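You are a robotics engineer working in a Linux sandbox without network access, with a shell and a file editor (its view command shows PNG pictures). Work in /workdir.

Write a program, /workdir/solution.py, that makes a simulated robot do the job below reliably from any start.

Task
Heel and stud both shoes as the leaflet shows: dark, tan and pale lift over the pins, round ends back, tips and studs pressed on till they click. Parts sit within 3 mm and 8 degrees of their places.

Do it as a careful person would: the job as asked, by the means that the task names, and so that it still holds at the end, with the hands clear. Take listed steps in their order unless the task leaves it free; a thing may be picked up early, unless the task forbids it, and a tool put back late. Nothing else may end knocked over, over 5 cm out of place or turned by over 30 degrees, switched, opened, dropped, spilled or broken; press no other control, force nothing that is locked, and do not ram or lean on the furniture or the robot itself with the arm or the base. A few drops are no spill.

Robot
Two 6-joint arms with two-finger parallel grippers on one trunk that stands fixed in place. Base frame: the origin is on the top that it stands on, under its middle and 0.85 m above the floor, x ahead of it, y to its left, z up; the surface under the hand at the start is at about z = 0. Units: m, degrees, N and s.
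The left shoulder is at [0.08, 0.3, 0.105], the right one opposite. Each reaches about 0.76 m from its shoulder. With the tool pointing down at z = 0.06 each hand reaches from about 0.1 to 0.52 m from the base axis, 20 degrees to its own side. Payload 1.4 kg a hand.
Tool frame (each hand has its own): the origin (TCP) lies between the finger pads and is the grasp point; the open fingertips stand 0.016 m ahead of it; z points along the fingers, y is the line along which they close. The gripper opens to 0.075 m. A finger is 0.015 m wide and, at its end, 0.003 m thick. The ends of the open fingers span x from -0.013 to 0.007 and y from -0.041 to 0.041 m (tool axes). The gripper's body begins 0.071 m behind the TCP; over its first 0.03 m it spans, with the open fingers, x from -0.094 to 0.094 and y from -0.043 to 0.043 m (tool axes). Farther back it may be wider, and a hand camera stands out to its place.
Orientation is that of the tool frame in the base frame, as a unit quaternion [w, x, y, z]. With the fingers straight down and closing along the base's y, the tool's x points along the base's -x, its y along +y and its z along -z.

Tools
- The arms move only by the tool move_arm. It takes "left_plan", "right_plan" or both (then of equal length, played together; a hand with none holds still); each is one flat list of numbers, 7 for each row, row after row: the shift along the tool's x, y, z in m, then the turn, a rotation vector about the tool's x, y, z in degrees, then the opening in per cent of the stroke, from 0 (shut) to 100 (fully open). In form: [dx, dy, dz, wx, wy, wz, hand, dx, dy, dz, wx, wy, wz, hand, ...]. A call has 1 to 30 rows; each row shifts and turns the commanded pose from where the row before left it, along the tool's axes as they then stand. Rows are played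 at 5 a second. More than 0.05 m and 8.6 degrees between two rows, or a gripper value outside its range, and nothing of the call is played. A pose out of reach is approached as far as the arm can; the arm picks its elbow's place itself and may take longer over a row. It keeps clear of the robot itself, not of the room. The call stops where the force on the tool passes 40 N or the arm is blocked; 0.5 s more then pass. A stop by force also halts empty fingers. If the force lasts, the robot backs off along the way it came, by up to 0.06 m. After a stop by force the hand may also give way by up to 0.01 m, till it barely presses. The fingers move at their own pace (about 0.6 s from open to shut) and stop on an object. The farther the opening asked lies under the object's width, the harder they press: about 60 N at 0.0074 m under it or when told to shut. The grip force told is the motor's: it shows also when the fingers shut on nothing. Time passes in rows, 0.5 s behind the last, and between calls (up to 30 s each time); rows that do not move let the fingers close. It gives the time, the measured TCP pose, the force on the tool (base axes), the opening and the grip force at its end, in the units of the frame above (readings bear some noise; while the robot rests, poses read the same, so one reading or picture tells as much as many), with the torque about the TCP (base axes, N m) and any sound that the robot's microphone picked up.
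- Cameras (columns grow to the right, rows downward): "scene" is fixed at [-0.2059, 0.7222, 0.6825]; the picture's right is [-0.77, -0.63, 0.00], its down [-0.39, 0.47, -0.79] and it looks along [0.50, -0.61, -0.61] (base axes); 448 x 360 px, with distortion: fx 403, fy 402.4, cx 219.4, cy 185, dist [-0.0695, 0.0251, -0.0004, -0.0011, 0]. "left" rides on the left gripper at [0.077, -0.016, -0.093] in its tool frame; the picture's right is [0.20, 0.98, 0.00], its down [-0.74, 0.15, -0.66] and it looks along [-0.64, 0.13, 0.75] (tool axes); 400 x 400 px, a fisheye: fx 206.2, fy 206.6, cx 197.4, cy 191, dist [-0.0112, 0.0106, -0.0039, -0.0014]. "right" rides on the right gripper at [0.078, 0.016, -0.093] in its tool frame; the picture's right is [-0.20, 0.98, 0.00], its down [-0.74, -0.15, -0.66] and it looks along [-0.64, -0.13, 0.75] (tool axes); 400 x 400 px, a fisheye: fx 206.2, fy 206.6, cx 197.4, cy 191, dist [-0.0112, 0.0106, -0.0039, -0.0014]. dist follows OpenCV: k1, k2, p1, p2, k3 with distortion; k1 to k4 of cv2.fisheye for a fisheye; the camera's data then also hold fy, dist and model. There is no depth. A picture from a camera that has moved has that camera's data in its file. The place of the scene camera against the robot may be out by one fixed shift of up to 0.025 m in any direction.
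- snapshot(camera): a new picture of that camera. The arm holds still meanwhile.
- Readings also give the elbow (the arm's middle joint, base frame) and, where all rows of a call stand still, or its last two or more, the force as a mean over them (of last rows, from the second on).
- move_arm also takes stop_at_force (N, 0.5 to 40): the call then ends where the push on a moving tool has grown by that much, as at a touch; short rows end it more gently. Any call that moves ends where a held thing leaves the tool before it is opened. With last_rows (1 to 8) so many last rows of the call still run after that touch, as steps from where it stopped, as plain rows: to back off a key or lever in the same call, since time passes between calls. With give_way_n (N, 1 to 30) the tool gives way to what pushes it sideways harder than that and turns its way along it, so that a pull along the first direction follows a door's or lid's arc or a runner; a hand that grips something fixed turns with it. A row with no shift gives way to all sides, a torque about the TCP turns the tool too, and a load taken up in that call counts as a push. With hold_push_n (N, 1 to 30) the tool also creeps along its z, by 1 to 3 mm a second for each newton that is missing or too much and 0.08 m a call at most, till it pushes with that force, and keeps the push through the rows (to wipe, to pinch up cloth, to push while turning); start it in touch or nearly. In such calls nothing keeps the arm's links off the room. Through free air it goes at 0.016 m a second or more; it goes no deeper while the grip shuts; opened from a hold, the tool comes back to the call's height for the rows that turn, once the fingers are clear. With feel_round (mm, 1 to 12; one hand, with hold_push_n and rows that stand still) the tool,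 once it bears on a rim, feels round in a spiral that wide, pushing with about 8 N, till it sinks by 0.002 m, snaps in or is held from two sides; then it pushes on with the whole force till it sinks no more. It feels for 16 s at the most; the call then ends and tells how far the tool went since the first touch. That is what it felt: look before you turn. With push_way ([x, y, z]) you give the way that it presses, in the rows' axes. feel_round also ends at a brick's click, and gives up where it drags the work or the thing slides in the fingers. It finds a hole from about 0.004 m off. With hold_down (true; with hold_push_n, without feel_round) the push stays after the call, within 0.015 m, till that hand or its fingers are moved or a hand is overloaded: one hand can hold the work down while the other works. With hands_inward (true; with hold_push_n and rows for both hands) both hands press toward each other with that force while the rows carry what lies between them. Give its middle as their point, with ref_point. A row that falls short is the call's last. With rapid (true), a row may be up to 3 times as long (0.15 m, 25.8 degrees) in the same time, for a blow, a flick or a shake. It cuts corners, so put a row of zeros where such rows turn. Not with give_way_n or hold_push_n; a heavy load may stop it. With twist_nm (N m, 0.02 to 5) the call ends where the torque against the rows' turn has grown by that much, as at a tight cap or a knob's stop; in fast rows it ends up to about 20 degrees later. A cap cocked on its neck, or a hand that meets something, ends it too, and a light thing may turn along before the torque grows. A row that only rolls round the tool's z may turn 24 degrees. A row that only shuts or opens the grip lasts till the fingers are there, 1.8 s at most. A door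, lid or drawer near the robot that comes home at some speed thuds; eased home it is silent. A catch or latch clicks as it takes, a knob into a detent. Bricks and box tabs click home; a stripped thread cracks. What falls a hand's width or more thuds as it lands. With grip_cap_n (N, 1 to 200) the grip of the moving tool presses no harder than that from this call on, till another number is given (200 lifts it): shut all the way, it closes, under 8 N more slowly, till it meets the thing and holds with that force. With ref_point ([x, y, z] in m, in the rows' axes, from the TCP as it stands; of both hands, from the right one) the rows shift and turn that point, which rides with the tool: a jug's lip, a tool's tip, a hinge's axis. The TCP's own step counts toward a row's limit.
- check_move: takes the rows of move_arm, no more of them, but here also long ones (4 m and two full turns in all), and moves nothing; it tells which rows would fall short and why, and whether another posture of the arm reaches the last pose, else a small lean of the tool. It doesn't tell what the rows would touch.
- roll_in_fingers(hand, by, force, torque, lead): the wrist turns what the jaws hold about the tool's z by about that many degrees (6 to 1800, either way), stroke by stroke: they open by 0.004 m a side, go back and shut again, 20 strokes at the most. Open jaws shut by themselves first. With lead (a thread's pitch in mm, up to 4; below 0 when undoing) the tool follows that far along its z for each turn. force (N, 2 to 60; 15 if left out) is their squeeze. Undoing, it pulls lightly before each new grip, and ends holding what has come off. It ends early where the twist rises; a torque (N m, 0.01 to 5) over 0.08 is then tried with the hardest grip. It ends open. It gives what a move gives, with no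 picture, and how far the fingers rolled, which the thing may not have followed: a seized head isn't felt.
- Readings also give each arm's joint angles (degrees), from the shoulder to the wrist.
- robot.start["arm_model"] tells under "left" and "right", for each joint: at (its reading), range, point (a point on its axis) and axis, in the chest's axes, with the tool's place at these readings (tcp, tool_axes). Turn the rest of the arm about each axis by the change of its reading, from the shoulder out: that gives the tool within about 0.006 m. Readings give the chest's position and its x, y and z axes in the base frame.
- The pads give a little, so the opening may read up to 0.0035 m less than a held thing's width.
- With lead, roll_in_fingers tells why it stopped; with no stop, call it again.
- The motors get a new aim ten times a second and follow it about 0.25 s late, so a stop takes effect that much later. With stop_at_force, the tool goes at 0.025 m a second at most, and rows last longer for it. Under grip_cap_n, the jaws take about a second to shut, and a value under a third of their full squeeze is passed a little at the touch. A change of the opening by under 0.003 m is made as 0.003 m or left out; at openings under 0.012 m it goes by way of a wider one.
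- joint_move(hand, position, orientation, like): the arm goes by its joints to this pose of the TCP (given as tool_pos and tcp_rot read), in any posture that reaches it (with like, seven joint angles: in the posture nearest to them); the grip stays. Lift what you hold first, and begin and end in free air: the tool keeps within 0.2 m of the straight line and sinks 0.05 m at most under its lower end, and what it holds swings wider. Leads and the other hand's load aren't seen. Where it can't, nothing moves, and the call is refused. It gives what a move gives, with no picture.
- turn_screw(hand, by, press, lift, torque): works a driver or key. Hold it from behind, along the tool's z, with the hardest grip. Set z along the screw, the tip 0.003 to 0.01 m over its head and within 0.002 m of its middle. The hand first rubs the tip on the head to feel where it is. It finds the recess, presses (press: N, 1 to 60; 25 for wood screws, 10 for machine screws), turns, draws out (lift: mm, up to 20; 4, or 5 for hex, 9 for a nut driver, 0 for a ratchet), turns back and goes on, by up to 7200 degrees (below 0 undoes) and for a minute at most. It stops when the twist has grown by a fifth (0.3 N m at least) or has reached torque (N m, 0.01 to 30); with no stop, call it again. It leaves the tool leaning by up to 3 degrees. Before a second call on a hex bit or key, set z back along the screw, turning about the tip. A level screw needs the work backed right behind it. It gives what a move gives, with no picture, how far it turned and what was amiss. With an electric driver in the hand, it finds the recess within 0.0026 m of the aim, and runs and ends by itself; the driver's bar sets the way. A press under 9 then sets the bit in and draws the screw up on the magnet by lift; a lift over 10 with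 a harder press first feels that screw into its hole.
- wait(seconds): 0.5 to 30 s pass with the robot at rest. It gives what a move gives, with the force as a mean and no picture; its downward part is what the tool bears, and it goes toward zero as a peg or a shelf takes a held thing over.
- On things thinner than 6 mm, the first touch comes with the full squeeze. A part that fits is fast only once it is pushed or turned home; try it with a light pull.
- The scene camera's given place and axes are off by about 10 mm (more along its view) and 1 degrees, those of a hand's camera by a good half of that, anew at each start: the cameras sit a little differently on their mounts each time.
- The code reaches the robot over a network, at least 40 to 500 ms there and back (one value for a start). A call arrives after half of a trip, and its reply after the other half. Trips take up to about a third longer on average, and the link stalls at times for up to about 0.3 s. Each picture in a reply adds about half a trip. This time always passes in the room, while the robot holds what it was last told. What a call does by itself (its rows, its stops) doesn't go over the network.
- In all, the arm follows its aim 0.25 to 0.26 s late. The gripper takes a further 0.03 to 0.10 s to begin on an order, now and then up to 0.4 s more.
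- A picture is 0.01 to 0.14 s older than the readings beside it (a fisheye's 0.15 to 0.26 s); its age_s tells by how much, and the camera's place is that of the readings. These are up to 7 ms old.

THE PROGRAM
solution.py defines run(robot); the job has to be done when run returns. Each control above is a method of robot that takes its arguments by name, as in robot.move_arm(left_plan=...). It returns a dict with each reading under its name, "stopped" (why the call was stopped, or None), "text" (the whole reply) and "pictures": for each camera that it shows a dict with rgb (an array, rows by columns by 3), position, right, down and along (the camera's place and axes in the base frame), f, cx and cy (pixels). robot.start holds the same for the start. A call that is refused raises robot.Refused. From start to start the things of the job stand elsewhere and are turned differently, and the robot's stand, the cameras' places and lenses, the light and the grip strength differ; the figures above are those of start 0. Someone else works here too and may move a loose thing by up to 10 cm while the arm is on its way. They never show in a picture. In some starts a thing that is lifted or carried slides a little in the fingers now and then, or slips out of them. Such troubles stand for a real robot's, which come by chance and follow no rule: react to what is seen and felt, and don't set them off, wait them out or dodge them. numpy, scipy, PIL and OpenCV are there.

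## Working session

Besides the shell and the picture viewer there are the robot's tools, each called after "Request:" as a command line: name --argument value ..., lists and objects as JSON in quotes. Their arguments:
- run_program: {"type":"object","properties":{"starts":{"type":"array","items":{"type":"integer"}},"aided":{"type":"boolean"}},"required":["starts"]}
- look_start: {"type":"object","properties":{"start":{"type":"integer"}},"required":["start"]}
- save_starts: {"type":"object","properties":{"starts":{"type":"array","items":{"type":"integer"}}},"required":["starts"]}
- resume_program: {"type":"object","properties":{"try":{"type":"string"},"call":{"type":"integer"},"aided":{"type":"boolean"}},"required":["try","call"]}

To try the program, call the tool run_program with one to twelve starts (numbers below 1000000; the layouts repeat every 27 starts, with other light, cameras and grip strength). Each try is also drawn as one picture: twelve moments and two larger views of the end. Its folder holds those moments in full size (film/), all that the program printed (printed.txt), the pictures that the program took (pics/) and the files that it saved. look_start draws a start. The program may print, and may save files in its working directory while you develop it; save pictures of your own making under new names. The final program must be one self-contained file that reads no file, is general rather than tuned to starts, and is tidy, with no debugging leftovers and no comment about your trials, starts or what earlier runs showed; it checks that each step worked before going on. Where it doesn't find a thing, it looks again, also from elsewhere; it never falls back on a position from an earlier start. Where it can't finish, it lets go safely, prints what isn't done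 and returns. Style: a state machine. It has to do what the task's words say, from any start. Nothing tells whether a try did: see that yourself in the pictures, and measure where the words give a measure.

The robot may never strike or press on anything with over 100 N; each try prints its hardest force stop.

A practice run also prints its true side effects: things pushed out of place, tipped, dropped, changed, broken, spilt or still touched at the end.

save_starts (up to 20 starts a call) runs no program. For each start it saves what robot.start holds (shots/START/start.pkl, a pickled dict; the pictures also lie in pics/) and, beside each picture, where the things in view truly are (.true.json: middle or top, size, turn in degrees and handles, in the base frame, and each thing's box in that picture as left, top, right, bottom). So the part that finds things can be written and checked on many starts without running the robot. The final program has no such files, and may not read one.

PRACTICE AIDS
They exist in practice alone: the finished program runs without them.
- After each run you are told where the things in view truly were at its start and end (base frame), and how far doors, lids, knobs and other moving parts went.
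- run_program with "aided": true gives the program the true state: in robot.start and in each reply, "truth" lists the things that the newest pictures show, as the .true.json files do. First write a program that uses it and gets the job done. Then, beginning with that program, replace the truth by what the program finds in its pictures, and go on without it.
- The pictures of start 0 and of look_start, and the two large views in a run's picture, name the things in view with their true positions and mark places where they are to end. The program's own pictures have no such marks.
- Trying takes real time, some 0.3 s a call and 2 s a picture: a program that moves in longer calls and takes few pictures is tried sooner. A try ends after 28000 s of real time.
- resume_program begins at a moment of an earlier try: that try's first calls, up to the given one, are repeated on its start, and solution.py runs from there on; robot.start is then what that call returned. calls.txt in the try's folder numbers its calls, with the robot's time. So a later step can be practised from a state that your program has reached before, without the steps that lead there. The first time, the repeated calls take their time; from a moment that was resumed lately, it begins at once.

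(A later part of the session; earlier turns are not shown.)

Request:
run_program --starts '[1001,1002,1003,1004,1005,1006,1007,1008,1009,1010]'

```text
start 1001: the program ran to its end; ended at 1302 s after 903 calls; force stops 0; side effects: none; picture: runs/038_start1001/film.png
truly, at the start (base frame, m): shoe jack middle [0.278, 0.057, 0.07], turned -87.0 degrees; dark heel lift middle [0.174, 0.373, 0.005], turned -152.0 degrees; tan heel lift middle [0.361, 0.363, 0.013], turned -90.0 degrees; pale heel lift middle [0.446, 0.363, 0.013], turned -90.0 degrees; dark heel lift middle [0.36, 0.268, 0.013], turned -90.0 degrees; tan heel lift middle [0.445, 0.268, 0.013], turned -90.0 degrees; pale heel lift middle [0.278, 0.268, 0.013], turned -90.0 degrees; rubber heel tip middle [0.317, 0.458, 0.013], turned -90.0 degrees; sole stud middle [0.201, -0.213, 0.008], turned -152.0 degrees; sole stud middle [0.303, -0.252, 0.017], turned -89.0 degrees; sole stud middle [0.303, -0.208, 0.017], turned 94.0 degrees; sole stud middle [0.42, -0.327, 0.008], turned 107.0 degrees; rubber heel tip middle [0.407, 0.458, 0.013], turned -90.0 degrees; sole stud middle [0.407, -0.356, 0.008], turned -153.0 degrees; sole stud middle [0.218, -0.15, 0.008], turned 126.0 degrees; sole stud middle [0.317, -0.41, 0.01], turned -7.0 degrees
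truly, at the end (base frame, m): shoe jack middle [0.278, 0.056, 0.07], turned -87.0 degrees; dark heel lift middle [0.195, -0.048, 0.11], turned -88.0 degrees; tan heel lift middle [0.196, -0.048, 0.12], turned -88.0 degrees; pale heel lift middle [0.187, 0.152, 0.13], turned -87.0 degrees; dark heel lift middle [0.185, 0.152, 0.11], turned -87.0 degrees; tan heel lift middle [0.187, 0.152, 0.12], turned -87.0 degrees; pale heel lift middle [0.196, -0.048, 0.13], turned -87.0 degrees; rubber heel tip middle [0.197, -0.047, 0.14], turned -87.0 degrees; sole stud middle [0.349, -0.059, 0.137], turned -112.0 degrees; sole stud middle [0.298, 0.136, 0.137], turned 159.0 degrees; sole stud middle [0.306, -0.022, 0.137], turned 167.0 degrees; sole stud middle [0.34, 0.141, 0.137], turned 160.0 degrees; rubber heel tip middle [0.188, 0.152, 0.14], turned -87.0 degrees; sole stud middle [0.348, -0.023, 0.137], turned 108.0 degrees; sole stud middle [0.339, 0.177, 0.137], turned 109.0 degrees; sole stud middle [0.297, 0.178, 0.137], turned 50.0 degrees
truly, parts that move: eyelet press ram slides from 0 (shut) to 22 (open) mm: -0 at the start, -0 to -0 on the way, -0 at the end
Both shoes are heeled and studded.

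start 1002: the program ran to its end; ended at 1035 s after 688 calls; force stops 0; side effects: none; picture: runs/038_start1002/film.png
truly, at the start (base frame, m): shoe jack middle [0.235, 0.058, 0.07], turned -90.0 degrees; dark heel lift middle [0.15, 0.358, 0.009], turned -165.0 degrees; tan heel lift middle [0.308, 0.369, 0.013], turned -92.0 degrees; pale heel lift middle [0.389, 0.383, 0.013], turned -64.0 degrees; dark heel lift middle [0.303, 0.274, 0.013], turned -92.0 degrees; tan heel lift middle [0.388, 0.271, 0.013], turned -92.0 degrees; pale heel lift middle [0.227, 0.258, 0.013], turned 103.0 degrees; sole stud middle [0.221, -0.153, 0.008], turned -109.0 degrees; sole stud middle [0.157, -0.198, 0.008], turned 151.0 degrees; sole stud middle [0.26, -0.191, 0.016], turned -154.0 degrees; sole stud middle [0.22, -0.133, 0.008], turned 87.0 degrees; rubber heel tip middle [0.307, 0.466, 0.013], turned 60.0 degrees; sole stud middle [0.372, -0.153, 0.008], turned -114.0 degrees; sole stud middle [0.342, -0.328, 0.008], turned -68.0 degrees; sole stud middle [0.25, -0.353, 0.016], turned 111.0 degrees; sole stud middle [0.35, -0.244, 0.008], turned 30.0 degrees
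truly, at the end (base frame, m): shoe jack middle [0.235, 0.058, 0.07], turned -90.0 degrees; dark heel lift middle [0.146, -0.042, 0.11], turned -90.0 degrees; tan heel lift middle [0.147, -0.042, 0.12], turned -90.0 degrees; pale heel lift middle [0.149, 0.158, 0.13], turned -89.0 degrees; dark heel lift middle [0.146, 0.158, 0.11], turned -90.0 degrees; tan heel lift middle [0.147, 0.158, 0.12], turned -89.0 degrees; pale heel lift middle [0.149, -0.042, 0.13], turned -90.0 degrees; rubber heel tip middle [0.149, -0.042, 0.14], turned -90.0 degrees; sole stud middle [0.259, -0.063, 0.137], turned 112.0 degrees; sole stud middle [0.301, -0.06, 0.137], turned 179.0 degrees; sole stud middle [0.259, 0.179, 0.137], turned -118.0 degrees; sole stud middle [0.259, 0.137, 0.137], turned 96.0 degrees; rubber heel tip middle [0.149, 0.158, 0.14], turned -89.0 degrees; sole stud middle [0.301, 0.176, 0.137], turned -81.0 degrees; sole stud middle [0.301, -0.024, 0.137], turned -15.0 degrees; sole stud middle [0.259, -0.021, 0.137], turned -167.0 degrees
truly, parts that move: parcel scale tare button slides from 0 (shut) to 2 (open) mm: -0 at the start, -0 to -0 on the way, -0 at the end
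Both shoes are heeled and studded.

start 1003: the program ran to its end; ended at 1337 s after 1124 calls; force stops 0; side effects: none; picture: runs/038_start1003/film.png
truly, at the start (base frame, m): shoe jack middle [0.231, 0.053, 0.07], turned -91.0 degrees; dark heel lift middle [0.175, 0.343, 0.011], turned 165.0 degrees; tan heel lift middle [0.311, 0.363, 0.013], turned -90.0 degrees; pale heel lift middle [0.402, 0.34, 0.013], turned -5.0 degrees; dark heel lift middle [0.31, 0.268, 0.013], turned -90.0 degrees; tan heel lift middle [0.394, 0.268, 0.013], turned -90.0 degrees; pale heel lift middle [0.228, 0.268, 0.013], turned -90.0 degrees; rubber heel tip middle [0.19, 0.462, 0.013], turned 92.0 degrees; sole stud middle [0.19, -0.173, 0.017], turned 80.0 degrees; sole stud middle [0.183, -0.293, 0.016], turned 20.0 degrees; sole stud middle [0.358, -0.199, 0.008], turned -30.0 degrees; rubber heel tip middle [0.357, 0.458, 0.013], turned -90.0 degrees; sole stud middle [0.277, -0.152, 0.009], turned -177.0 degrees; sole stud middle [0.169, -0.157, 0.008], turned -168.0 degrees; sole stud middle [0.313, -0.252, 0.015], turned -12.0 degrees; sole stud middle [0.257, -0.303, 0.017], turned -94.0 degrees
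truly, at the end (base frame, m): shoe jack middle [0.231, 0.053, 0.07], turned -91.0 degrees; dark heel lift middle [0.141, -0.045, 0.11], turned -91.0 degrees; tan heel lift middle [0.141, -0.046, 0.12], turned -90.0 degrees; pale heel lift middle [0.146, 0.154, 0.13], turned -91.0 degrees; dark heel lift middle [0.144, 0.154, 0.11], turned -91.0 degrees; tan heel lift middle [0.145, 0.154, 0.12], turned -90.0 degrees; pale heel lift middle [0.143, -0.046, 0.13], turned -90.0 degrees; rubber heel tip middle [0.147, 0.154, 0.14], turned -91.0 degrees; sole stud middle [0.299, 0.133, 0.137], turned 172.0 degrees; sole stud middle [0.299, 0.169, 0.137], turned 14.0 degrees; rubber heel tip middle [0.144, -0.046, 0.14], turned -91.0 degrees; sole stud middle [0.257, 0.131, 0.137], turned 151.0 degrees; sole stud middle [0.253, -0.069, 0.137], turned 52.0 degrees; sole stud middle [0.257, 0.173, 0.137], turned -121.0 degrees; heel board middle [0.31, 0.363, 0.004], turned -90.0 degrees; stud board middle [0.254, -0.272, 0.009], turned -90.0 degrees
truly, parts that move: label printer print button slides from 0 (shut) to 2 (open) mm: -0 at the start, -0 to -0 on the way, -0 at the end; label printer power switch turns from -7 (shut) to 7 (open) degrees: -7 at the start, -7 to -7 on the way, -7 at the end; eyelet press ram slides from 0 (shut) to 22 (open) mm: -0 at the start, -0 to -0 on the way, -0 at the end; parcel scale tare button slides from 0 (shut) to 2 (open) mm: -0 at the start, -0 to -0 on the way, -0 at the end; work table second drawer slides from 0 (shut) to 296 (open) mm: 0 at the start, 0 to 0 on the way, 0 at the end; work table third drawer slides from 0 (shut) to 296 (open) mm: 0 at the start, 0 to 0 on the way, 0 at the end; eyelet press lever turns from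 0 (shut) to 50 (open) degrees: -0 at the start, -0 to -0 on the way, -0 at the end
Both shoes are heeled and studded.

start 1004: the program ran to its end; ended at 1008 s after 799 calls; force stops 0; side effects: none; picture: runs/038_start1004/film.png
truly, at the start (base frame, m): shoe jack middle [0.235, 0.058, 0.07], turned -90.0 degrees; dark heel lift middle [0.128, 0.428, 0.005], turned -142.0 degrees; tan heel lift middle [0.269, 0.388, 0.013], turned -16.0 degrees; pale heel lift middle [0.409, 0.362, 0.013], turned 1.0 degrees; dark heel lift middle [0.31, 0.268, 0.013], turned -90.0 degrees; tan heel lift middle [0.395, 0.268, 0.013], turned -90.0 degrees; pale heel lift middle [0.228, 0.268, 0.013], turned -90.0 degrees; rubber heel tip middle [0.267, 0.458, 0.013], turned -90.0 degrees; sole stud middle [0.264, -0.225, 0.016], turned 127.0 degrees; sole stud middle [0.299, -0.136, 0.008], turned 158.0 degrees; rubber heel tip middle [0.357, 0.458, 0.013], turned -90.0 degrees; sole stud middle [0.381, -0.251, 0.008], turned -112.0 degrees; sole stud middle [0.322, -0.324, 0.017], turned 86.0 degrees; sole stud middle [0.352, -0.173, 0.008], turned -89.0 degrees; shoe leaflet middle [0.55, 0.258, 0.133], turned -90.0 degrees; label printer print button middle [0.54, -0.305, 0.07], slid to -0.0 (shut 0.0, open 0.002)
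truly, at the end (base frame, m): shoe jack middle [0.235, 0.058, 0.07], turned -90.0 degrees; dark heel lift middle [0.146, -0.042, 0.11], turned -90.0 degrees; tan heel lift middle [0.147, 0.158, 0.12], turned -89.0 degrees; pale heel lift middle [0.148, 0.158, 0.13], turned -90.0 degrees; dark heel lift middle [0.146, 0.158, 0.11], turned -89.0 degrees; tan heel lift middle [0.148, -0.042, 0.12], turned -90.0 degrees; pale heel lift middle [0.149, -0.042, 0.13], turned -90.0 degrees; rubber heel tip middle [0.149, -0.042, 0.14], turned -89.0 degrees; sole stud middle [0.301, 0.176, 0.137], turned 171.0 degrees; sole stud middle [0.259, -0.021, 0.137], turned -50.0 degrees; rubber heel tip middle [0.149, 0.158, 0.14], turned -90.0 degrees; sole stud middle [0.259, 0.179, 0.137], turned -50.0 degrees; heel board middle [0.31, 0.363, 0.004], turned -90.0 degrees; stud board middle [0.255, -0.272, 0.009], turned -90.0 degrees; eyelet press ram middle [0.32, -0.48, 0.109], slid to -0.0 (shut 0.0, open 0.022); eyelet press lever middle [0.295, -0.48, 0.299], turned to -0.0 degrees (shut 0.0, open 50.0)
truly, parts that move: label printer print button slides from 0 (shut) to 2 (open) mm: -0 at the start, -0 to -0 on the way, -0 at the end; label printer power switch turns from -7 (shut) to 7 (open) degrees: -7 at the start, -7 to -7 on the way, -7 at the end; work table second drawer slides from 0 (shut) to 296 (open) mm: 0 at the start, 0 to 0 on the way, 0 at the end; eyelet press ram slides from 0 (shut) to 22 (open) mm: -0 at the start, -0 to -0 on the way, -0 at the end; parcel scale tare button slides from 0 (shut) to 2 (open) mm: -0 at the start, -0 to -0 on the way, -0 at the end; work table third drawer slides from 0 (shut) to 296 (open) mm: 0 at the start, 0 to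 0 on the way, 0 at the end; label printer lid turns from 0 (shut) to 100 (open) degrees: -0 at the start, -0 to -0 on the way, -0 at the end; eyelet press lever turns from 0 (shut) to 50 (open) degrees: -0 at the start, -0 to -0 on the way, -0 at the end
Both shoes are heeled and studded.

start 1005: the program ran to its end; ended at 1307 s after 990 calls; force stops 0; side effects: none; picture: runs/038_start1005/film.png
truly, at the start (base frame, m): shoe jack middle [0.279, 0.045, 0.07], turned -92.0 degrees; dark heel lift middle [0.239, 0.28, 0.013], turned -144.0 degrees; tan heel lift middle [0.36, 0.363, 0.013], turned -90.0 degrees; pale heel lift middle [0.445, 0.363, 0.013], turned -90.0 degrees; dark heel lift middle [0.359, 0.268, 0.013], turned -90.0 degrees; tan heel lift middle [0.444, 0.268, 0.013], turned -90.0 degrees; pale heel lift middle [0.235, 0.471, 0.013], turned 140.0 degrees; rubber heel tip middle [0.317, 0.458, 0.013], turned -90.0 degrees; sole stud middle [0.211, -0.235, 0.009], turned -91.0 degrees; sole stud middle [0.27, -0.247, 0.02], turned -90.0 degrees; sole stud middle [0.301, -0.278, 0.016], turned 89.0 degrees; sole stud middle [0.408, -0.373, 0.008], turned 126.0 degrees; rubber heel tip middle [0.415, 0.453, 0.013], turned 4.0 degrees; sole stud middle [0.315, -0.41, 0.008], turned 153.0 degrees; sole stud middle [0.396, -0.322, 0.008], turned 62.0 degrees; sole stud middle [0.357, -0.405, 0.008], turned 21.0 degrees
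truly, at the end (base frame, m): shoe jack middle [0.279, 0.045, 0.07], turned -92.0 degrees; dark heel lift middle [0.186, -0.051, 0.11], turned -92.0 degrees; tan heel lift middle [0.187, -0.051, 0.12], turned -92.0 degrees; pale heel lift middle [0.188, -0.052, 0.13], turned -91.0 degrees; dark heel lift middle [0.194, 0.148, 0.11], turned -92.0 degrees; tan heel lift middle [0.196, 0.148, 0.12], turned -92.0 degrees; pale heel lift middle [0.196, 0.148, 0.13], turned -92.0 degrees; rubber heel tip middle [0.189, -0.052, 0.14], turned -92.0 degrees; sole stud middle [0.342, -0.04, 0.137], turned -145.0 degrees; sole stud middle [0.308, 0.165, 0.137], turned -34.0 degrees; sole stud middle [0.35, 0.16, 0.137], turned 142.0 degrees; sole stud middle [0.34, -0.076, 0.137], turned -168.0 degrees; rubber heel tip middle [0.197, 0.148, 0.14], turned -92.0 degrees; sole stud middle [0.306, 0.123, 0.137], turned -10.0 degrees; stud board middle [0.304, -0.273, 0.009], turned -90.0 degrees; heel board middle [0.36, 0.363, 0.004], turned -90.0 degrees
truly, parts that move: parcel scale tare button slides from 0 (shut) to 2 (open) mm: -0 at the start, -0 to -0 on the way, -0 at the end; eyelet press ram slides from 0 (shut) to 22 (open) mm: -0 at the start, -0 to 1.7 on the way, 0 at the end; label printer power switch turns from -7 (shut) to 7 (open) degrees: -7 at the start, -7 to -7 on the way, -7 at the end; label printer print button slides from 0 (shut) to 2 (open) mm: -0 at the start, -0 to -0 on the way, -0 at the end; work table second drawer slides from 0 (shut) to 296 (open) mm: 0 at the start, 0 to 0 on the way, 0 at the end; work table third drawer slides from 0 (shut) to 296 (open) mm: 0 at the start, 0 to 0 on the way, 0 at the end; eyelet press lever turns from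 0 (shut) to 50 (open) degrees: -0 at the start, -0 to 3.8 on the way, -0 at the end
Both shoes are heeled and studded.

start 1006: the program ran to its end; ended at 1051 s after 728 calls; force stops 0; side effects: none; picture: runs/038_start1006/film.png
truly, at the start (base frame, m): shoe jack middle [0.235, 0.058, 0.07], turned -90.0 degrees; dark heel lift middle [0.186, 0.453, 0.013], turned 168.0 degrees; tan heel lift middle [0.247, 0.362, 0.013], turned 123.0 degrees; pale heel lift middle [0.399, 0.348, 0.013], turned 123.0 degrees; dark heel lift middle [0.309, 0.268, 0.013], turned -90.0 degrees; tan heel lift middle [0.394, 0.268, 0.013], turned -90.0 degrees; pale heel lift middle [0.228, 0.268, 0.013], turned -90.0 degrees; rubber heel tip middle [0.267, 0.458, 0.013], turned -90.0 degrees; sole stud middle [0.176, -0.162, 0.008], turned 99.0 degrees; sole stud middle [0.252, -0.297, 0.016], turned 167.0 degrees; sole stud middle [0.254, -0.248, 0.016], turned -172.0 degrees; sole stud middle [0.144, -0.215, 0.008], turned 83.0 degrees; rubber heel tip middle [0.368, 0.462, 0.013], turned 70.0 degrees; sole stud middle [0.325, -0.149, 0.008], turned 168.0 degrees; sole stud middle [0.249, -0.349, 0.016], turned -137.0 degrees; sole stud middle [0.126, -0.155, 0.008], turned -67.0 degrees
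truly, at the end (base frame, m): shoe jack middle [0.235, 0.058, 0.07], turned -90.0 degrees; dark heel lift middle [0.146, -0.042, 0.11], turned -89.0 degrees; tan heel lift middle [0.147, -0.042, 0.12], turned -90.0 degrees; pale heel lift middle [0.149, -0.042, 0.13], turned -90.0 degrees; dark heel lift middle [0.146, 0.158, 0.11], turned -90.0 degrees; tan heel lift middle [0.147, 0.158, 0.12], turned -91.0 degrees; pale heel lift middle [0.148, 0.157, 0.13], turned -90.0 degrees; rubber heel tip middle [0.149, -0.042, 0.14], turned -90.0 degrees; sole stud middle [0.301, -0.024, 0.137], turned 142.0 degrees; sole stud middle [0.301, 0.14, 0.137], turned -113.0 degrees; sole stud middle [0.259, 0.137, 0.137], turned -101.0 degrees; sole stud middle [0.301, -0.06, 0.137], turned 27.0 degrees; rubber heel tip middle [0.149, 0.158, 0.14], turned -91.0 degrees; sole stud middle [0.259, -0.063, 0.137], turned 163.0 degrees; sole stud middle [0.259, 0.179, 0.137], turned -39.0 degrees; sole stud middle [0.259, -0.021, 0.137], turned -17.0 degrees
Both shoes are heeled and studded.

start 1007: the program ran to its end; ended at 1307 s after 893 calls; force stops 0; side effects: none; picture: runs/038_start1007/film.png
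truly, at the start (base frame, m): shoe jack middle [0.235, 0.058, 0.07], turned -90.0 degrees; dark heel lift middle [0.197, 0.349, 0.013], turned 73.0 degrees; tan heel lift middle [0.31, 0.363, 0.013], turned -90.0 degrees; pale heel lift middle [0.395, 0.363, 0.013], turned -90.0 degrees; dark heel lift middle [0.309, 0.268, 0.013], turned -90.0 degrees; tan heel lift middle [0.394, 0.268, 0.013], turned -90.0 degrees; pale heel lift middle [0.228, 0.268, 0.013], turned -90.0 degrees; rubber heel tip middle [0.197, 0.476, 0.013], turned 145.0 degrees; sole stud middle [0.257, -0.214, 0.016], turned 52.0 degrees; sole stud middle [0.253, -0.298, 0.017], turned -92.0 degrees; sole stud middle [0.318, -0.391, 0.008], turned -121.0 degrees; rubber heel tip middle [0.357, 0.458, 0.013], turned -90.0 degrees; sole stud middle [0.373, -0.398, 0.008], turned -19.0 degrees; sole stud middle [0.132, -0.236, 0.008], turned -165.0 degrees; sole stud middle [0.343, -0.193, 0.008], turned -113.0 degrees; sole stud middle [0.233, -0.131, 0.008], turned -121.0 degrees
truly, at the end (base frame, m): shoe jack middle [0.235, 0.058, 0.07], turned -90.0 degrees; tan heel lift middle [0.148, -0.042, 0.12], turned -89.0 degrees; dark heel lift middle [0.146, -0.042, 0.11], turned -90.0 degrees; pale heel lift middle [0.149, -0.042, 0.13], turned -90.0 degrees; sole stud middle [0.301, 0.14, 0.137], turned 96.0 degrees; sole stud middle [0.301, -0.024, 0.137], turned -15.0 degrees; sole stud middle [0.259, -0.063, 0.137], turned 78.0 degrees; sole stud middle [0.301, 0.176, 0.137], turned -40.0 degrees; rubber heel tip middle [0.149, -0.042, 0.14], turned -89.0 degrees; sole stud middle [0.259, 0.137, 0.137], turned 53.0 degrees; sole stud middle [0.301, -0.06, 0.137], turned 57.0 degrees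; sole stud middle [0.259, 0.179, 0.137], turned -63.0 degrees; heel board middle [0.31, 0.363, 0.004], turned -90.0 degrees; stud board middle [0.255, -0.272, 0.009], turned -91.0 degrees; eyelet press ram middle [0.32, -0.48, 0.109], slid to -0.0 (shut 0.0, open 0.022); eyelet press lever middle [0.295, -0.48, 0.299], turned to -0.0 degrees (shut 0.0, open 50.0)
truly, parts that move: eyelet press ram slides from 0 (shut) to 22 (open) mm: -0 at the start, -0 to -0 on the way, -0 at the end; parcel scale tare button slides from 0 (shut) to 2 (open) mm: -0 at the start, -0 to -0 on the way, -0 at the end; label printer power switch turns from -7 (shut) to 7 (open) degrees: -7 at the start, -7 to -7 on the way, -7 at the end; work table third drawer slides from 0 (shut) to 296 (open) mm: 0 at the start, 0 to 0 on the way, 0 at the end; eyelet press lever turns from 0 (shut) to 50 (open) degrees: -0 at the start, -0 to -0 on the way, -0 at the end
Both shoes are heeled and studded.

start 1008: the program ran to its end; ended at 1055 s after 866 calls; force stops 0; side effects: none; picture: runs/038_start1008/film.png
truly, at the start (base frame, m): shoe jack middle [0.228, 0.058, 0.07], turned -90.0 degrees; dark heel lift middle [0.181, 0.397, 0.012], turned -141.0 degrees; tan heel lift middle [0.306, 0.353, 0.013], turned -136.0 degrees; pale heel lift middle [0.396, 0.363, 0.013], turned -90.0 degrees; dark heel lift middle [0.31, 0.268, 0.013], turned -90.0 degrees; tan heel lift middle [0.394, 0.268, 0.013], turned -90.0 degrees; pale heel lift middle [0.228, 0.268, 0.013], turned -90.0 degrees; rubber heel tip middle [0.267, 0.458, 0.013], turned -90.0 degrees; sole stud middle [0.164, -0.212, 0.008], turned -162.0 degrees; sole stud middle [0.151, -0.278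, 0.008], turned 9.0 degrees; sole stud middle [0.133, -0.259, 0.008], turned 119.0 degrees; rubber heel tip middle [0.367, 0.443, 0.013], turned 44.0 degrees; sole stud middle [0.344, -0.212, 0.009], turned 87.0 degrees; sole stud middle [0.317, -0.15, 0.008], turned -52.0 degrees; sole stud middle [0.357, -0.38, 0.008], turned -71.0 degrees; sole stud middle [0.359, -0.169, 0.008], turned 126.0 degrees
truly, at the end (base frame, m): shoe jack middle [0.228, 0.058, 0.07], turned -90.0 degrees; dark heel lift middle [0.139, -0.041, 0.11], turned -91.0 degrees; tan heel lift middle [0.139, -0.042, 0.12], turned -90.0 degrees; pale heel lift middle [0.14, -0.042, 0.13], turned -90.0 degrees; dark heel lift middle [0.14, 0.158, 0.11], turned -90.0 degrees; tan heel lift middle [0.141, 0.158, 0.12], turned -90.0 degrees; pale heel lift middle [0.142, 0.158, 0.13], turned -90.0 degrees; rubber heel tip middle [0.141, -0.042, 0.14], turned -90.0 degrees; sole stud middle [0.293, -0.025, 0.137], turned -53.0 degrees; sole stud middle [0.251, -0.022, 0.137], turned -115.0 degrees; rubber heel tip middle [0.143, 0.158, 0.14], turned -90.0 degrees; sole stud middle [0.252, 0.136, 0.137], turned -125.0 degrees; sole stud middle [0.253, 0.178, 0.137], turned -14.0 degrees; sole stud middle [0.294, 0.139, 0.137], turned 9.0 degrees; sole stud middle [0.295, 0.175, 0.137], turned 161.0 degrees; heel board middle [0.31, 0.363, 0.004], turned -90.0 degrees
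truly, parts that move: eyelet press ram slides from 0 (shut) to 22 (open) mm: -0 at the start, -0 to -0 on the way, -0 at the end; parcel scale tare button slides from 0 (shut) to 2 (open) mm: -0 at the start, -0 to -0 on the way, -0 at the end; label printer power switch turns from -7 (shut) to 7 (open) degrees: -7 at the start, -7 to -7 on the way, -7 at the end
Both shoes are heeled and studded.

start 1009: the program ran to its end; ended at 1339 s after 852 calls; force stops 0; side effects: none; picture: runs/038_start1009/film.png
truly, at the start (base frame, m): shoe jack middle [0.232, 0.044, 0.07], turned -89.0 degrees; dark heel lift middle [0.195, 0.372, 0.013], turned -58.0 degrees; tan heel lift middle [0.31, 0.363, 0.013], turned -90.0 degrees; pale heel lift middle [0.395, 0.363, 0.013], turned -90.0 degrees; dark heel lift middle [0.309, 0.268, 0.013], turned -90.0 degrees; tan heel lift middle [0.389, 0.29, 0.013], turned -176.0 degrees; pale heel lift middle [0.228, 0.268, 0.013], turned -90.0 degrees; rubber heel tip middle [0.193, 0.472, 0.013], turned 173.0 degrees; sole stud middle [0.161, -0.274, 0.008], turned -76.0 degrees; sole stud middle [0.265, -0.278, 0.016], turned -50.0 degrees; sole stud middle [0.328, -0.25, 0.016], turned 28.0 degrees; rubber heel tip middle [0.37, 0.473, 0.013], turned 55.0 degrees; sole stud middle [0.379, -0.387, 0.008], turned 31.0 degrees; sole stud middle [0.295, -0.138, 0.008], turned -95.0 degrees; sole stud middle [0.364, -0.175, 0.008], turned 102.0 degrees; sole stud middle [0.315, -0.409, 0.01], turned 180.0 degrees
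truly, at the end (base frame, m): shoe jack middle [0.231, 0.044, 0.07], turned -89.0 degrees; dark heel lift middle [0.145, -0.058, 0.11], turned -88.0 degrees; pale heel lift middle [0.147, -0.058, 0.13], turned -89.0 degrees; tan heel lift middle [0.146, -0.058, 0.12], turned -89.0 degrees; rubber heel tip middle [0.148, -0.058, 0.14], turned -88.0 degrees; sole stud middle [0.299, -0.037, 0.137], turned -177.0 degrees; sole stud middle [0.254, 0.123, 0.137], turned 21.0 degrees; sole stud middle [0.253, 0.165, 0.137], turned 77.0 degrees; sole stud middle [0.296, 0.127, 0.137], turned 109.0 degrees; sole stud middle [0.295, 0.163, 0.137], turned 135.0 degrees; heel board middle [0.31, 0.363, 0.004], turned -90.0 degrees; stud board middle [0.255, -0.272, 0.009], turned -90.0 degrees; eyelet press ram middle [0.32, -0.48, 0.109], slid to -0.0 (shut 0.0, open 0.022); eyelet press lever middle [0.295, -0.48, 0.299], turned to -0.0 degrees (shut 0.0, open 50.0); shoe leaflet middle [0.55, 0.258, 0.133], turned -90.0 degrees; label printer print button middle [0.54, -0.305, 0.07], slid to -0.0 (shut 0.0, open 0.002)
truly, parts that move: knitting machine counter reset button slides from 0 (shut) to 2 (open) mm: -0 at the start, -0 to -0 on the way, -0 at the end; label printer power switch turns from -7 (shut) to 7 (open) degrees: -7 at the start, -7 to -7 on the way, -7 at the end; eyelet press ram slides from 0 (shut) to 22 (open) mm: -0 at the start, -0 to -0 on the way, -0 at the end; work table third drawer slides from 0 (shut) to 296 (open) mm: 0 at the start, 0 to 0 on the way, 0 at the end; parcel scale tare button slides from 0 (shut) to 2 (open) mm: -0 at the start, -0 to -0 on the way, -0 at the end; label printer print button slides from 0 (shut) to 2 (open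) mm: -0 at the start, -0 to -0 on the way, -0 at the end; eyelet press lever turns from 0 (shut) to 50 (open) degrees: -0 at the start, -0 to -0 on the way, -0 at the end
Both shoes are heeled and studded.

start 1010: the program ran to its end; ended at 936 s after 812 calls; force stops 0; side effects: none; picture: runs/038_start1010/film.png
truly, at the start (base frame, m): shoe jack middle [0.235, 0.058, 0.07], turned -90.0 degrees; dark heel lift middle [0.191, 0.349, 0.013], turned 23.0 degrees; tan heel lift middle [0.285, 0.349, 0.013], turned -68.0 degrees; pale heel lift middle [0.396, 0.363, 0.013], turned -90.0 degrees; dark heel lift middle [0.31, 0.268, 0.013], turned -90.0 degrees; tan heel lift middle [0.395, 0.268, 0.013], turned -90.0 degrees; pale heel lift middle [0.233, 0.255, 0.013], turned 15.0 degrees; rubber heel tip middle [0.267, 0.458, 0.013], turned -90.0 degrees; sole stud middle [0.165, -0.265, 0.009], turned 88.0 degrees; sole stud middle [0.243, -0.194, 0.015], turned 141.0 degrees; sole stud middle [0.262, -0.258, 0.016], turned 151.0 degrees; sole stud middle [0.358, -0.364, 0.008], turned -4.0 degrees; rubber heel tip middle [0.357, 0.458, 0.013], turned -90.0 degrees; sole stud middle [0.326, -0.32, 0.016], turned -7.0 degrees; sole stud middle [0.325, -0.15, 0.008], turned 3.0 degrees; sole stud middle [0.371, -0.318, 0.008], turned -123.0 degrees
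truly, at the end (base frame, m): shoe jack middle [0.235, 0.058, 0.07], turned -90.0 degrees; dark heel lift middle [0.146, -0.042, 0.11], turned -90.0 degrees; tan heel lift middle [0.147, -0.042, 0.12], turned -89.0 degrees; pale heel lift middle [0.148, -0.042, 0.13], turned -89.0 degrees; rubber heel tip middle [0.149, -0.042, 0.14], turned -90.0 degrees; sole stud middle [0.259, -0.063, 0.137], turned 24.0 degrees; sole stud middle [0.259, -0.021, 0.137], turned -149.0 degrees; sole stud middle [0.301, -0.024, 0.137], turned -153.0 degrees; sole stud middle [0.301, -0.06, 0.137], turned 53.0 degrees; heel board middle [0.31, 0.363, 0.004], turned -90.0 degrees; stud board middle [0.255, -0.272, 0.009], turned -90.0 degrees; eyelet press ram middle [0.32, -0.48, 0.109], slid to -0.0 (shut 0.0, open 0.022); eyelet press lever middle [0.295, -0.48, 0.299], turned to -0.0 degrees (shut 0.0, open 50.0); shoe leaflet middle [0.55, 0.258, 0.133], turned -90.0 degrees; label printer power switch middle [0.54, -0.21, 0.073], turned to -7.0 degrees (shut -7.0, open 7.0); ball of yarn middle [0.23, 0.58, 0.03], turned 90.0 degrees
truly, parts that move: label printer print button slides from 0 (shut) to 2 (open) mm: -0 at the start, -0 to -0 on the way, -0 at the end; label printer power switch turns from -7 (shut) to 7 (open) degrees: -7 at the start, -7 to -7 on the way, -7 at the end; eyelet press ram slides from 0 (shut) to 22 (open) mm: -0 at the start, -0 to -0 on the way, -0 at the end; parcel scale tare button slides from 0 (shut) to 2 (open) mm: -0 at the start, -0 to -0 on the way, -0 at the end; eyelet press lever turns from 0 (shut) to 50 (open) degrees: -0 at the start, -0 to -0 on the way, -0 at the end
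Both shoes are heeled and studded.
```

```bash
cd /workdir && cmp solution.py tmp/solution_clean_038.py && echo same && ls runs/038_start1005 runs/038_start1005/film && python3 -c "
from PIL import Image
print(Image.open('runs/038_start1005/film.png').size)
import glob
for f in sorted(glob.glob('runs/038_start1005/film/*')): print(f, Image.open(f).size)
" | tail -5
```

```text
same
runs/038_start1005:
calls.txt
film
film.png
pics
printed.txt
solution.py

runs/038_start1005/film:
00_0s.png
01_49s.png
02_86s.png
03_142s.png
04_207s.png
05_322s.png
06_449s.png
07_651s.png
08_762s.png
09_940s.png
10_1101s.png
11_1307s.png
runs/038_start1005/film/07_651s.png (640, 400)
runs/038_start1005/film/08_762s.png (640, 400)
runs/038_start1005/film/09_940s.png (640, 400)
runs/038_start1005/film/10_1101s.png (640, 400)
runs/038_start1005/film/11_1307s.png (640, 400)
```

View /workdir/runs/038_start1005/film.png

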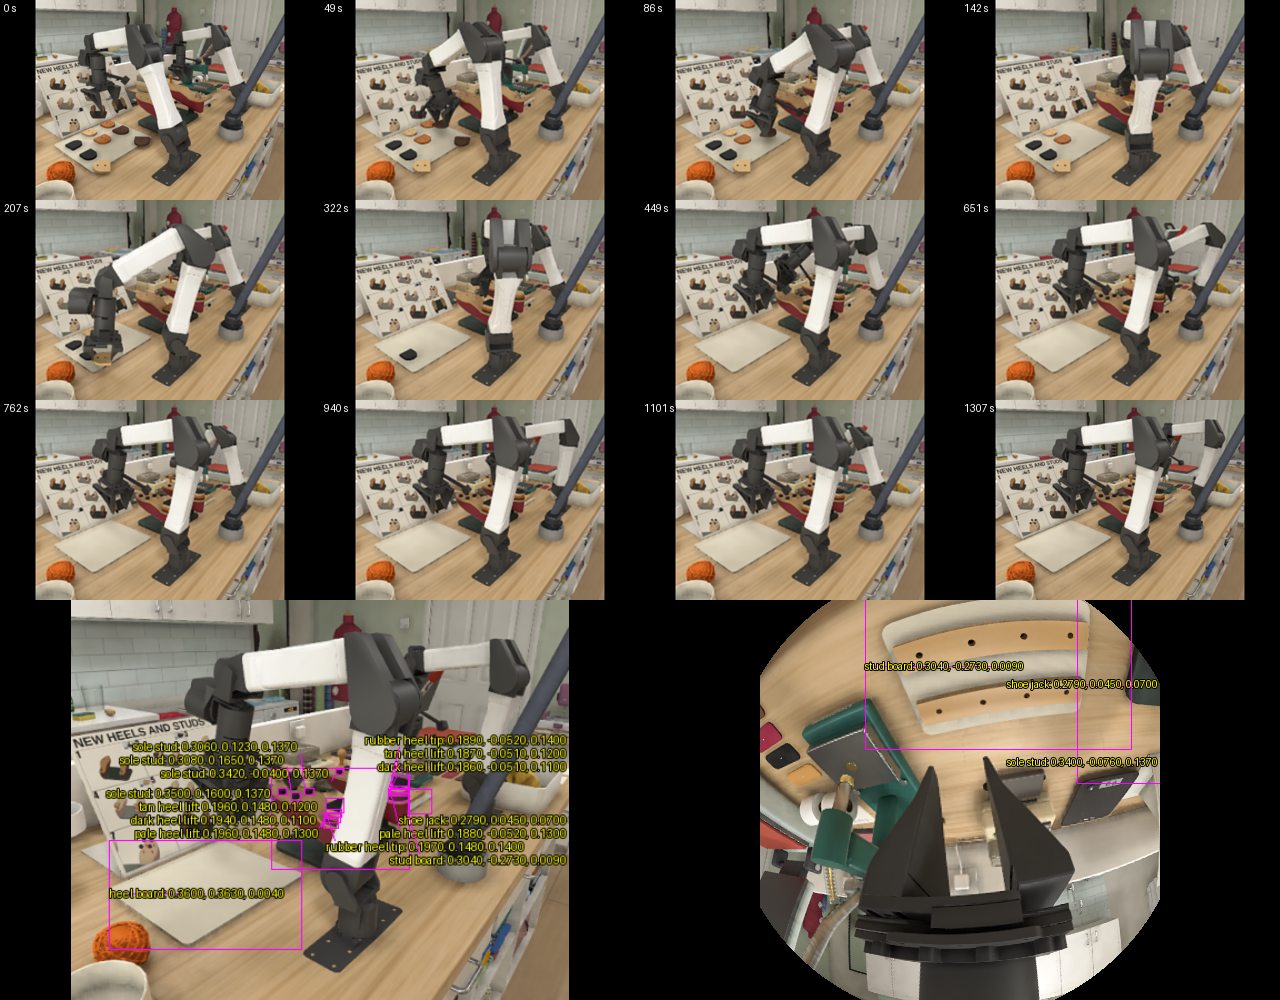

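```bash
cd /workdir && head -c 1500 runs/038_start1005/calls.txt; echo; ls runs/038_start1005/pics | head -5; ls runs/038_start1005/pics | wc -l; cat calls.py | head -40
```

```text
1 0.3 s snapshot
2 1.6 s check_move
3 5.7 s move_arm
4 6.6 s joint_move
5 6.8 s snapshot
6 7.3 s check_move
7 9.6 s move_arm
8 10.5 s joint_move
9 10.7 s snapshot
10 11.1 s check_move
11 14.8 s move_arm
12 15.7 s joint_move
13 15.8 s snapshot
14 16.3 s check_move
15 18.9 s move_arm
16 19.8 s joint_move
17 20.0 s snapshot
18 21.3 s check_move
19 23.5 s move_arm
20 24.4 s joint_move
21 24.6 s snapshot
22 26.1 s check_move
23 27.9 s move_arm
24 28.8 s joint_move
25 29.0 s snapshot
26 30.1 s check_move
27 32.6 s move_arm
28 33.5 s joint_move
29 33.7 s snapshot
30 35.6 s check_move
31 35.8 s check_move
32 39.3 s move_arm
33 40.2 s joint_move
34 40.4 s snapshot
35 43.6 s move_arm
36 43.7 s snapshot
37 45.8 s move_arm
38 45.9 s snapshot
39 47.7 s move_arm
40 49.4 s move_arm
41 49.6 s snapshot
42 50.1 s check_move
43 53.4 s move_arm
44 54.2 s joint_move
45 54.4 s snapshot
46 56.1 s move_arm
47 56.2 s snapshot
48 57.5 s move_arm
49 57.7 s snapshot
50 59.7 s move_arm
51 61.6 s move_arm
52 61.8 s snapshot
53 63.5 s move_arm
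54 65.2 s move_arm
55 66.0 s joint_move
56 66.2 s snapshot
57 66.7 s check_move
58 67.0 s check_move
59 70.1 s move_arm
60 71.0 s joint_move
61 71.1 s snapshot
62 74.1 s move_arm
63 74.2 s snapshot
64 76.3 s move_arm
65 76.4 s snapshot
66 78.0 s move_arm
67 79.7 s move_arm
68 79.9 s snapshot
69 80.3 s check_move
70 80.8 s check_move
71 84.7 s move_arm
72 85.6 s joint_move
73 85.7 s snapshot
74 88.2 s move_arm
75 89.7 s move_arm
76 91.2 s move_arm
77 91.3 s snapshot
7
000_left.json
000_left.png
000_right.json
000_right.png
000_scene.json
582
import pickle,sys,re,numpy as np
np.set_printoptions(precision=0,suppress=True,linewidth=200)
L=pickle.load(open(f'runs/{sys.argv[1]}/log.pkl','rb'))
for n in range(int(sys.argv[2]),int(sys.argv[3])+1):
    name,kw,r=L[n]; s='left' if 'left' in str(list(kw)+[kw.get('hand')]) else 'right'
    if name=='snapshot': continue
    if not isinstance(r,dict): print(n,name,r[:150]); continue
    t=r.get('text',''); extra=' '.join(l for l in t.split('\n') if re.search(r'short|meet|row \d|stopped',l))[:int(sys.argv[4]) if len(sys.argv)>4 else 200]
    if s+'_tool_pos' in r: print(n,name[:5],len(kw.get(s+'_plan',[]))//7,np.array(r[s+'_tool_pos'])*1000,np.delete(r[s+'_joint angles'],2),np.array(r[s+'_force']),'%.0f'%(r[s+'_opening']*1000),extra)
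    else: print(n,name,extra or t[:60])
```

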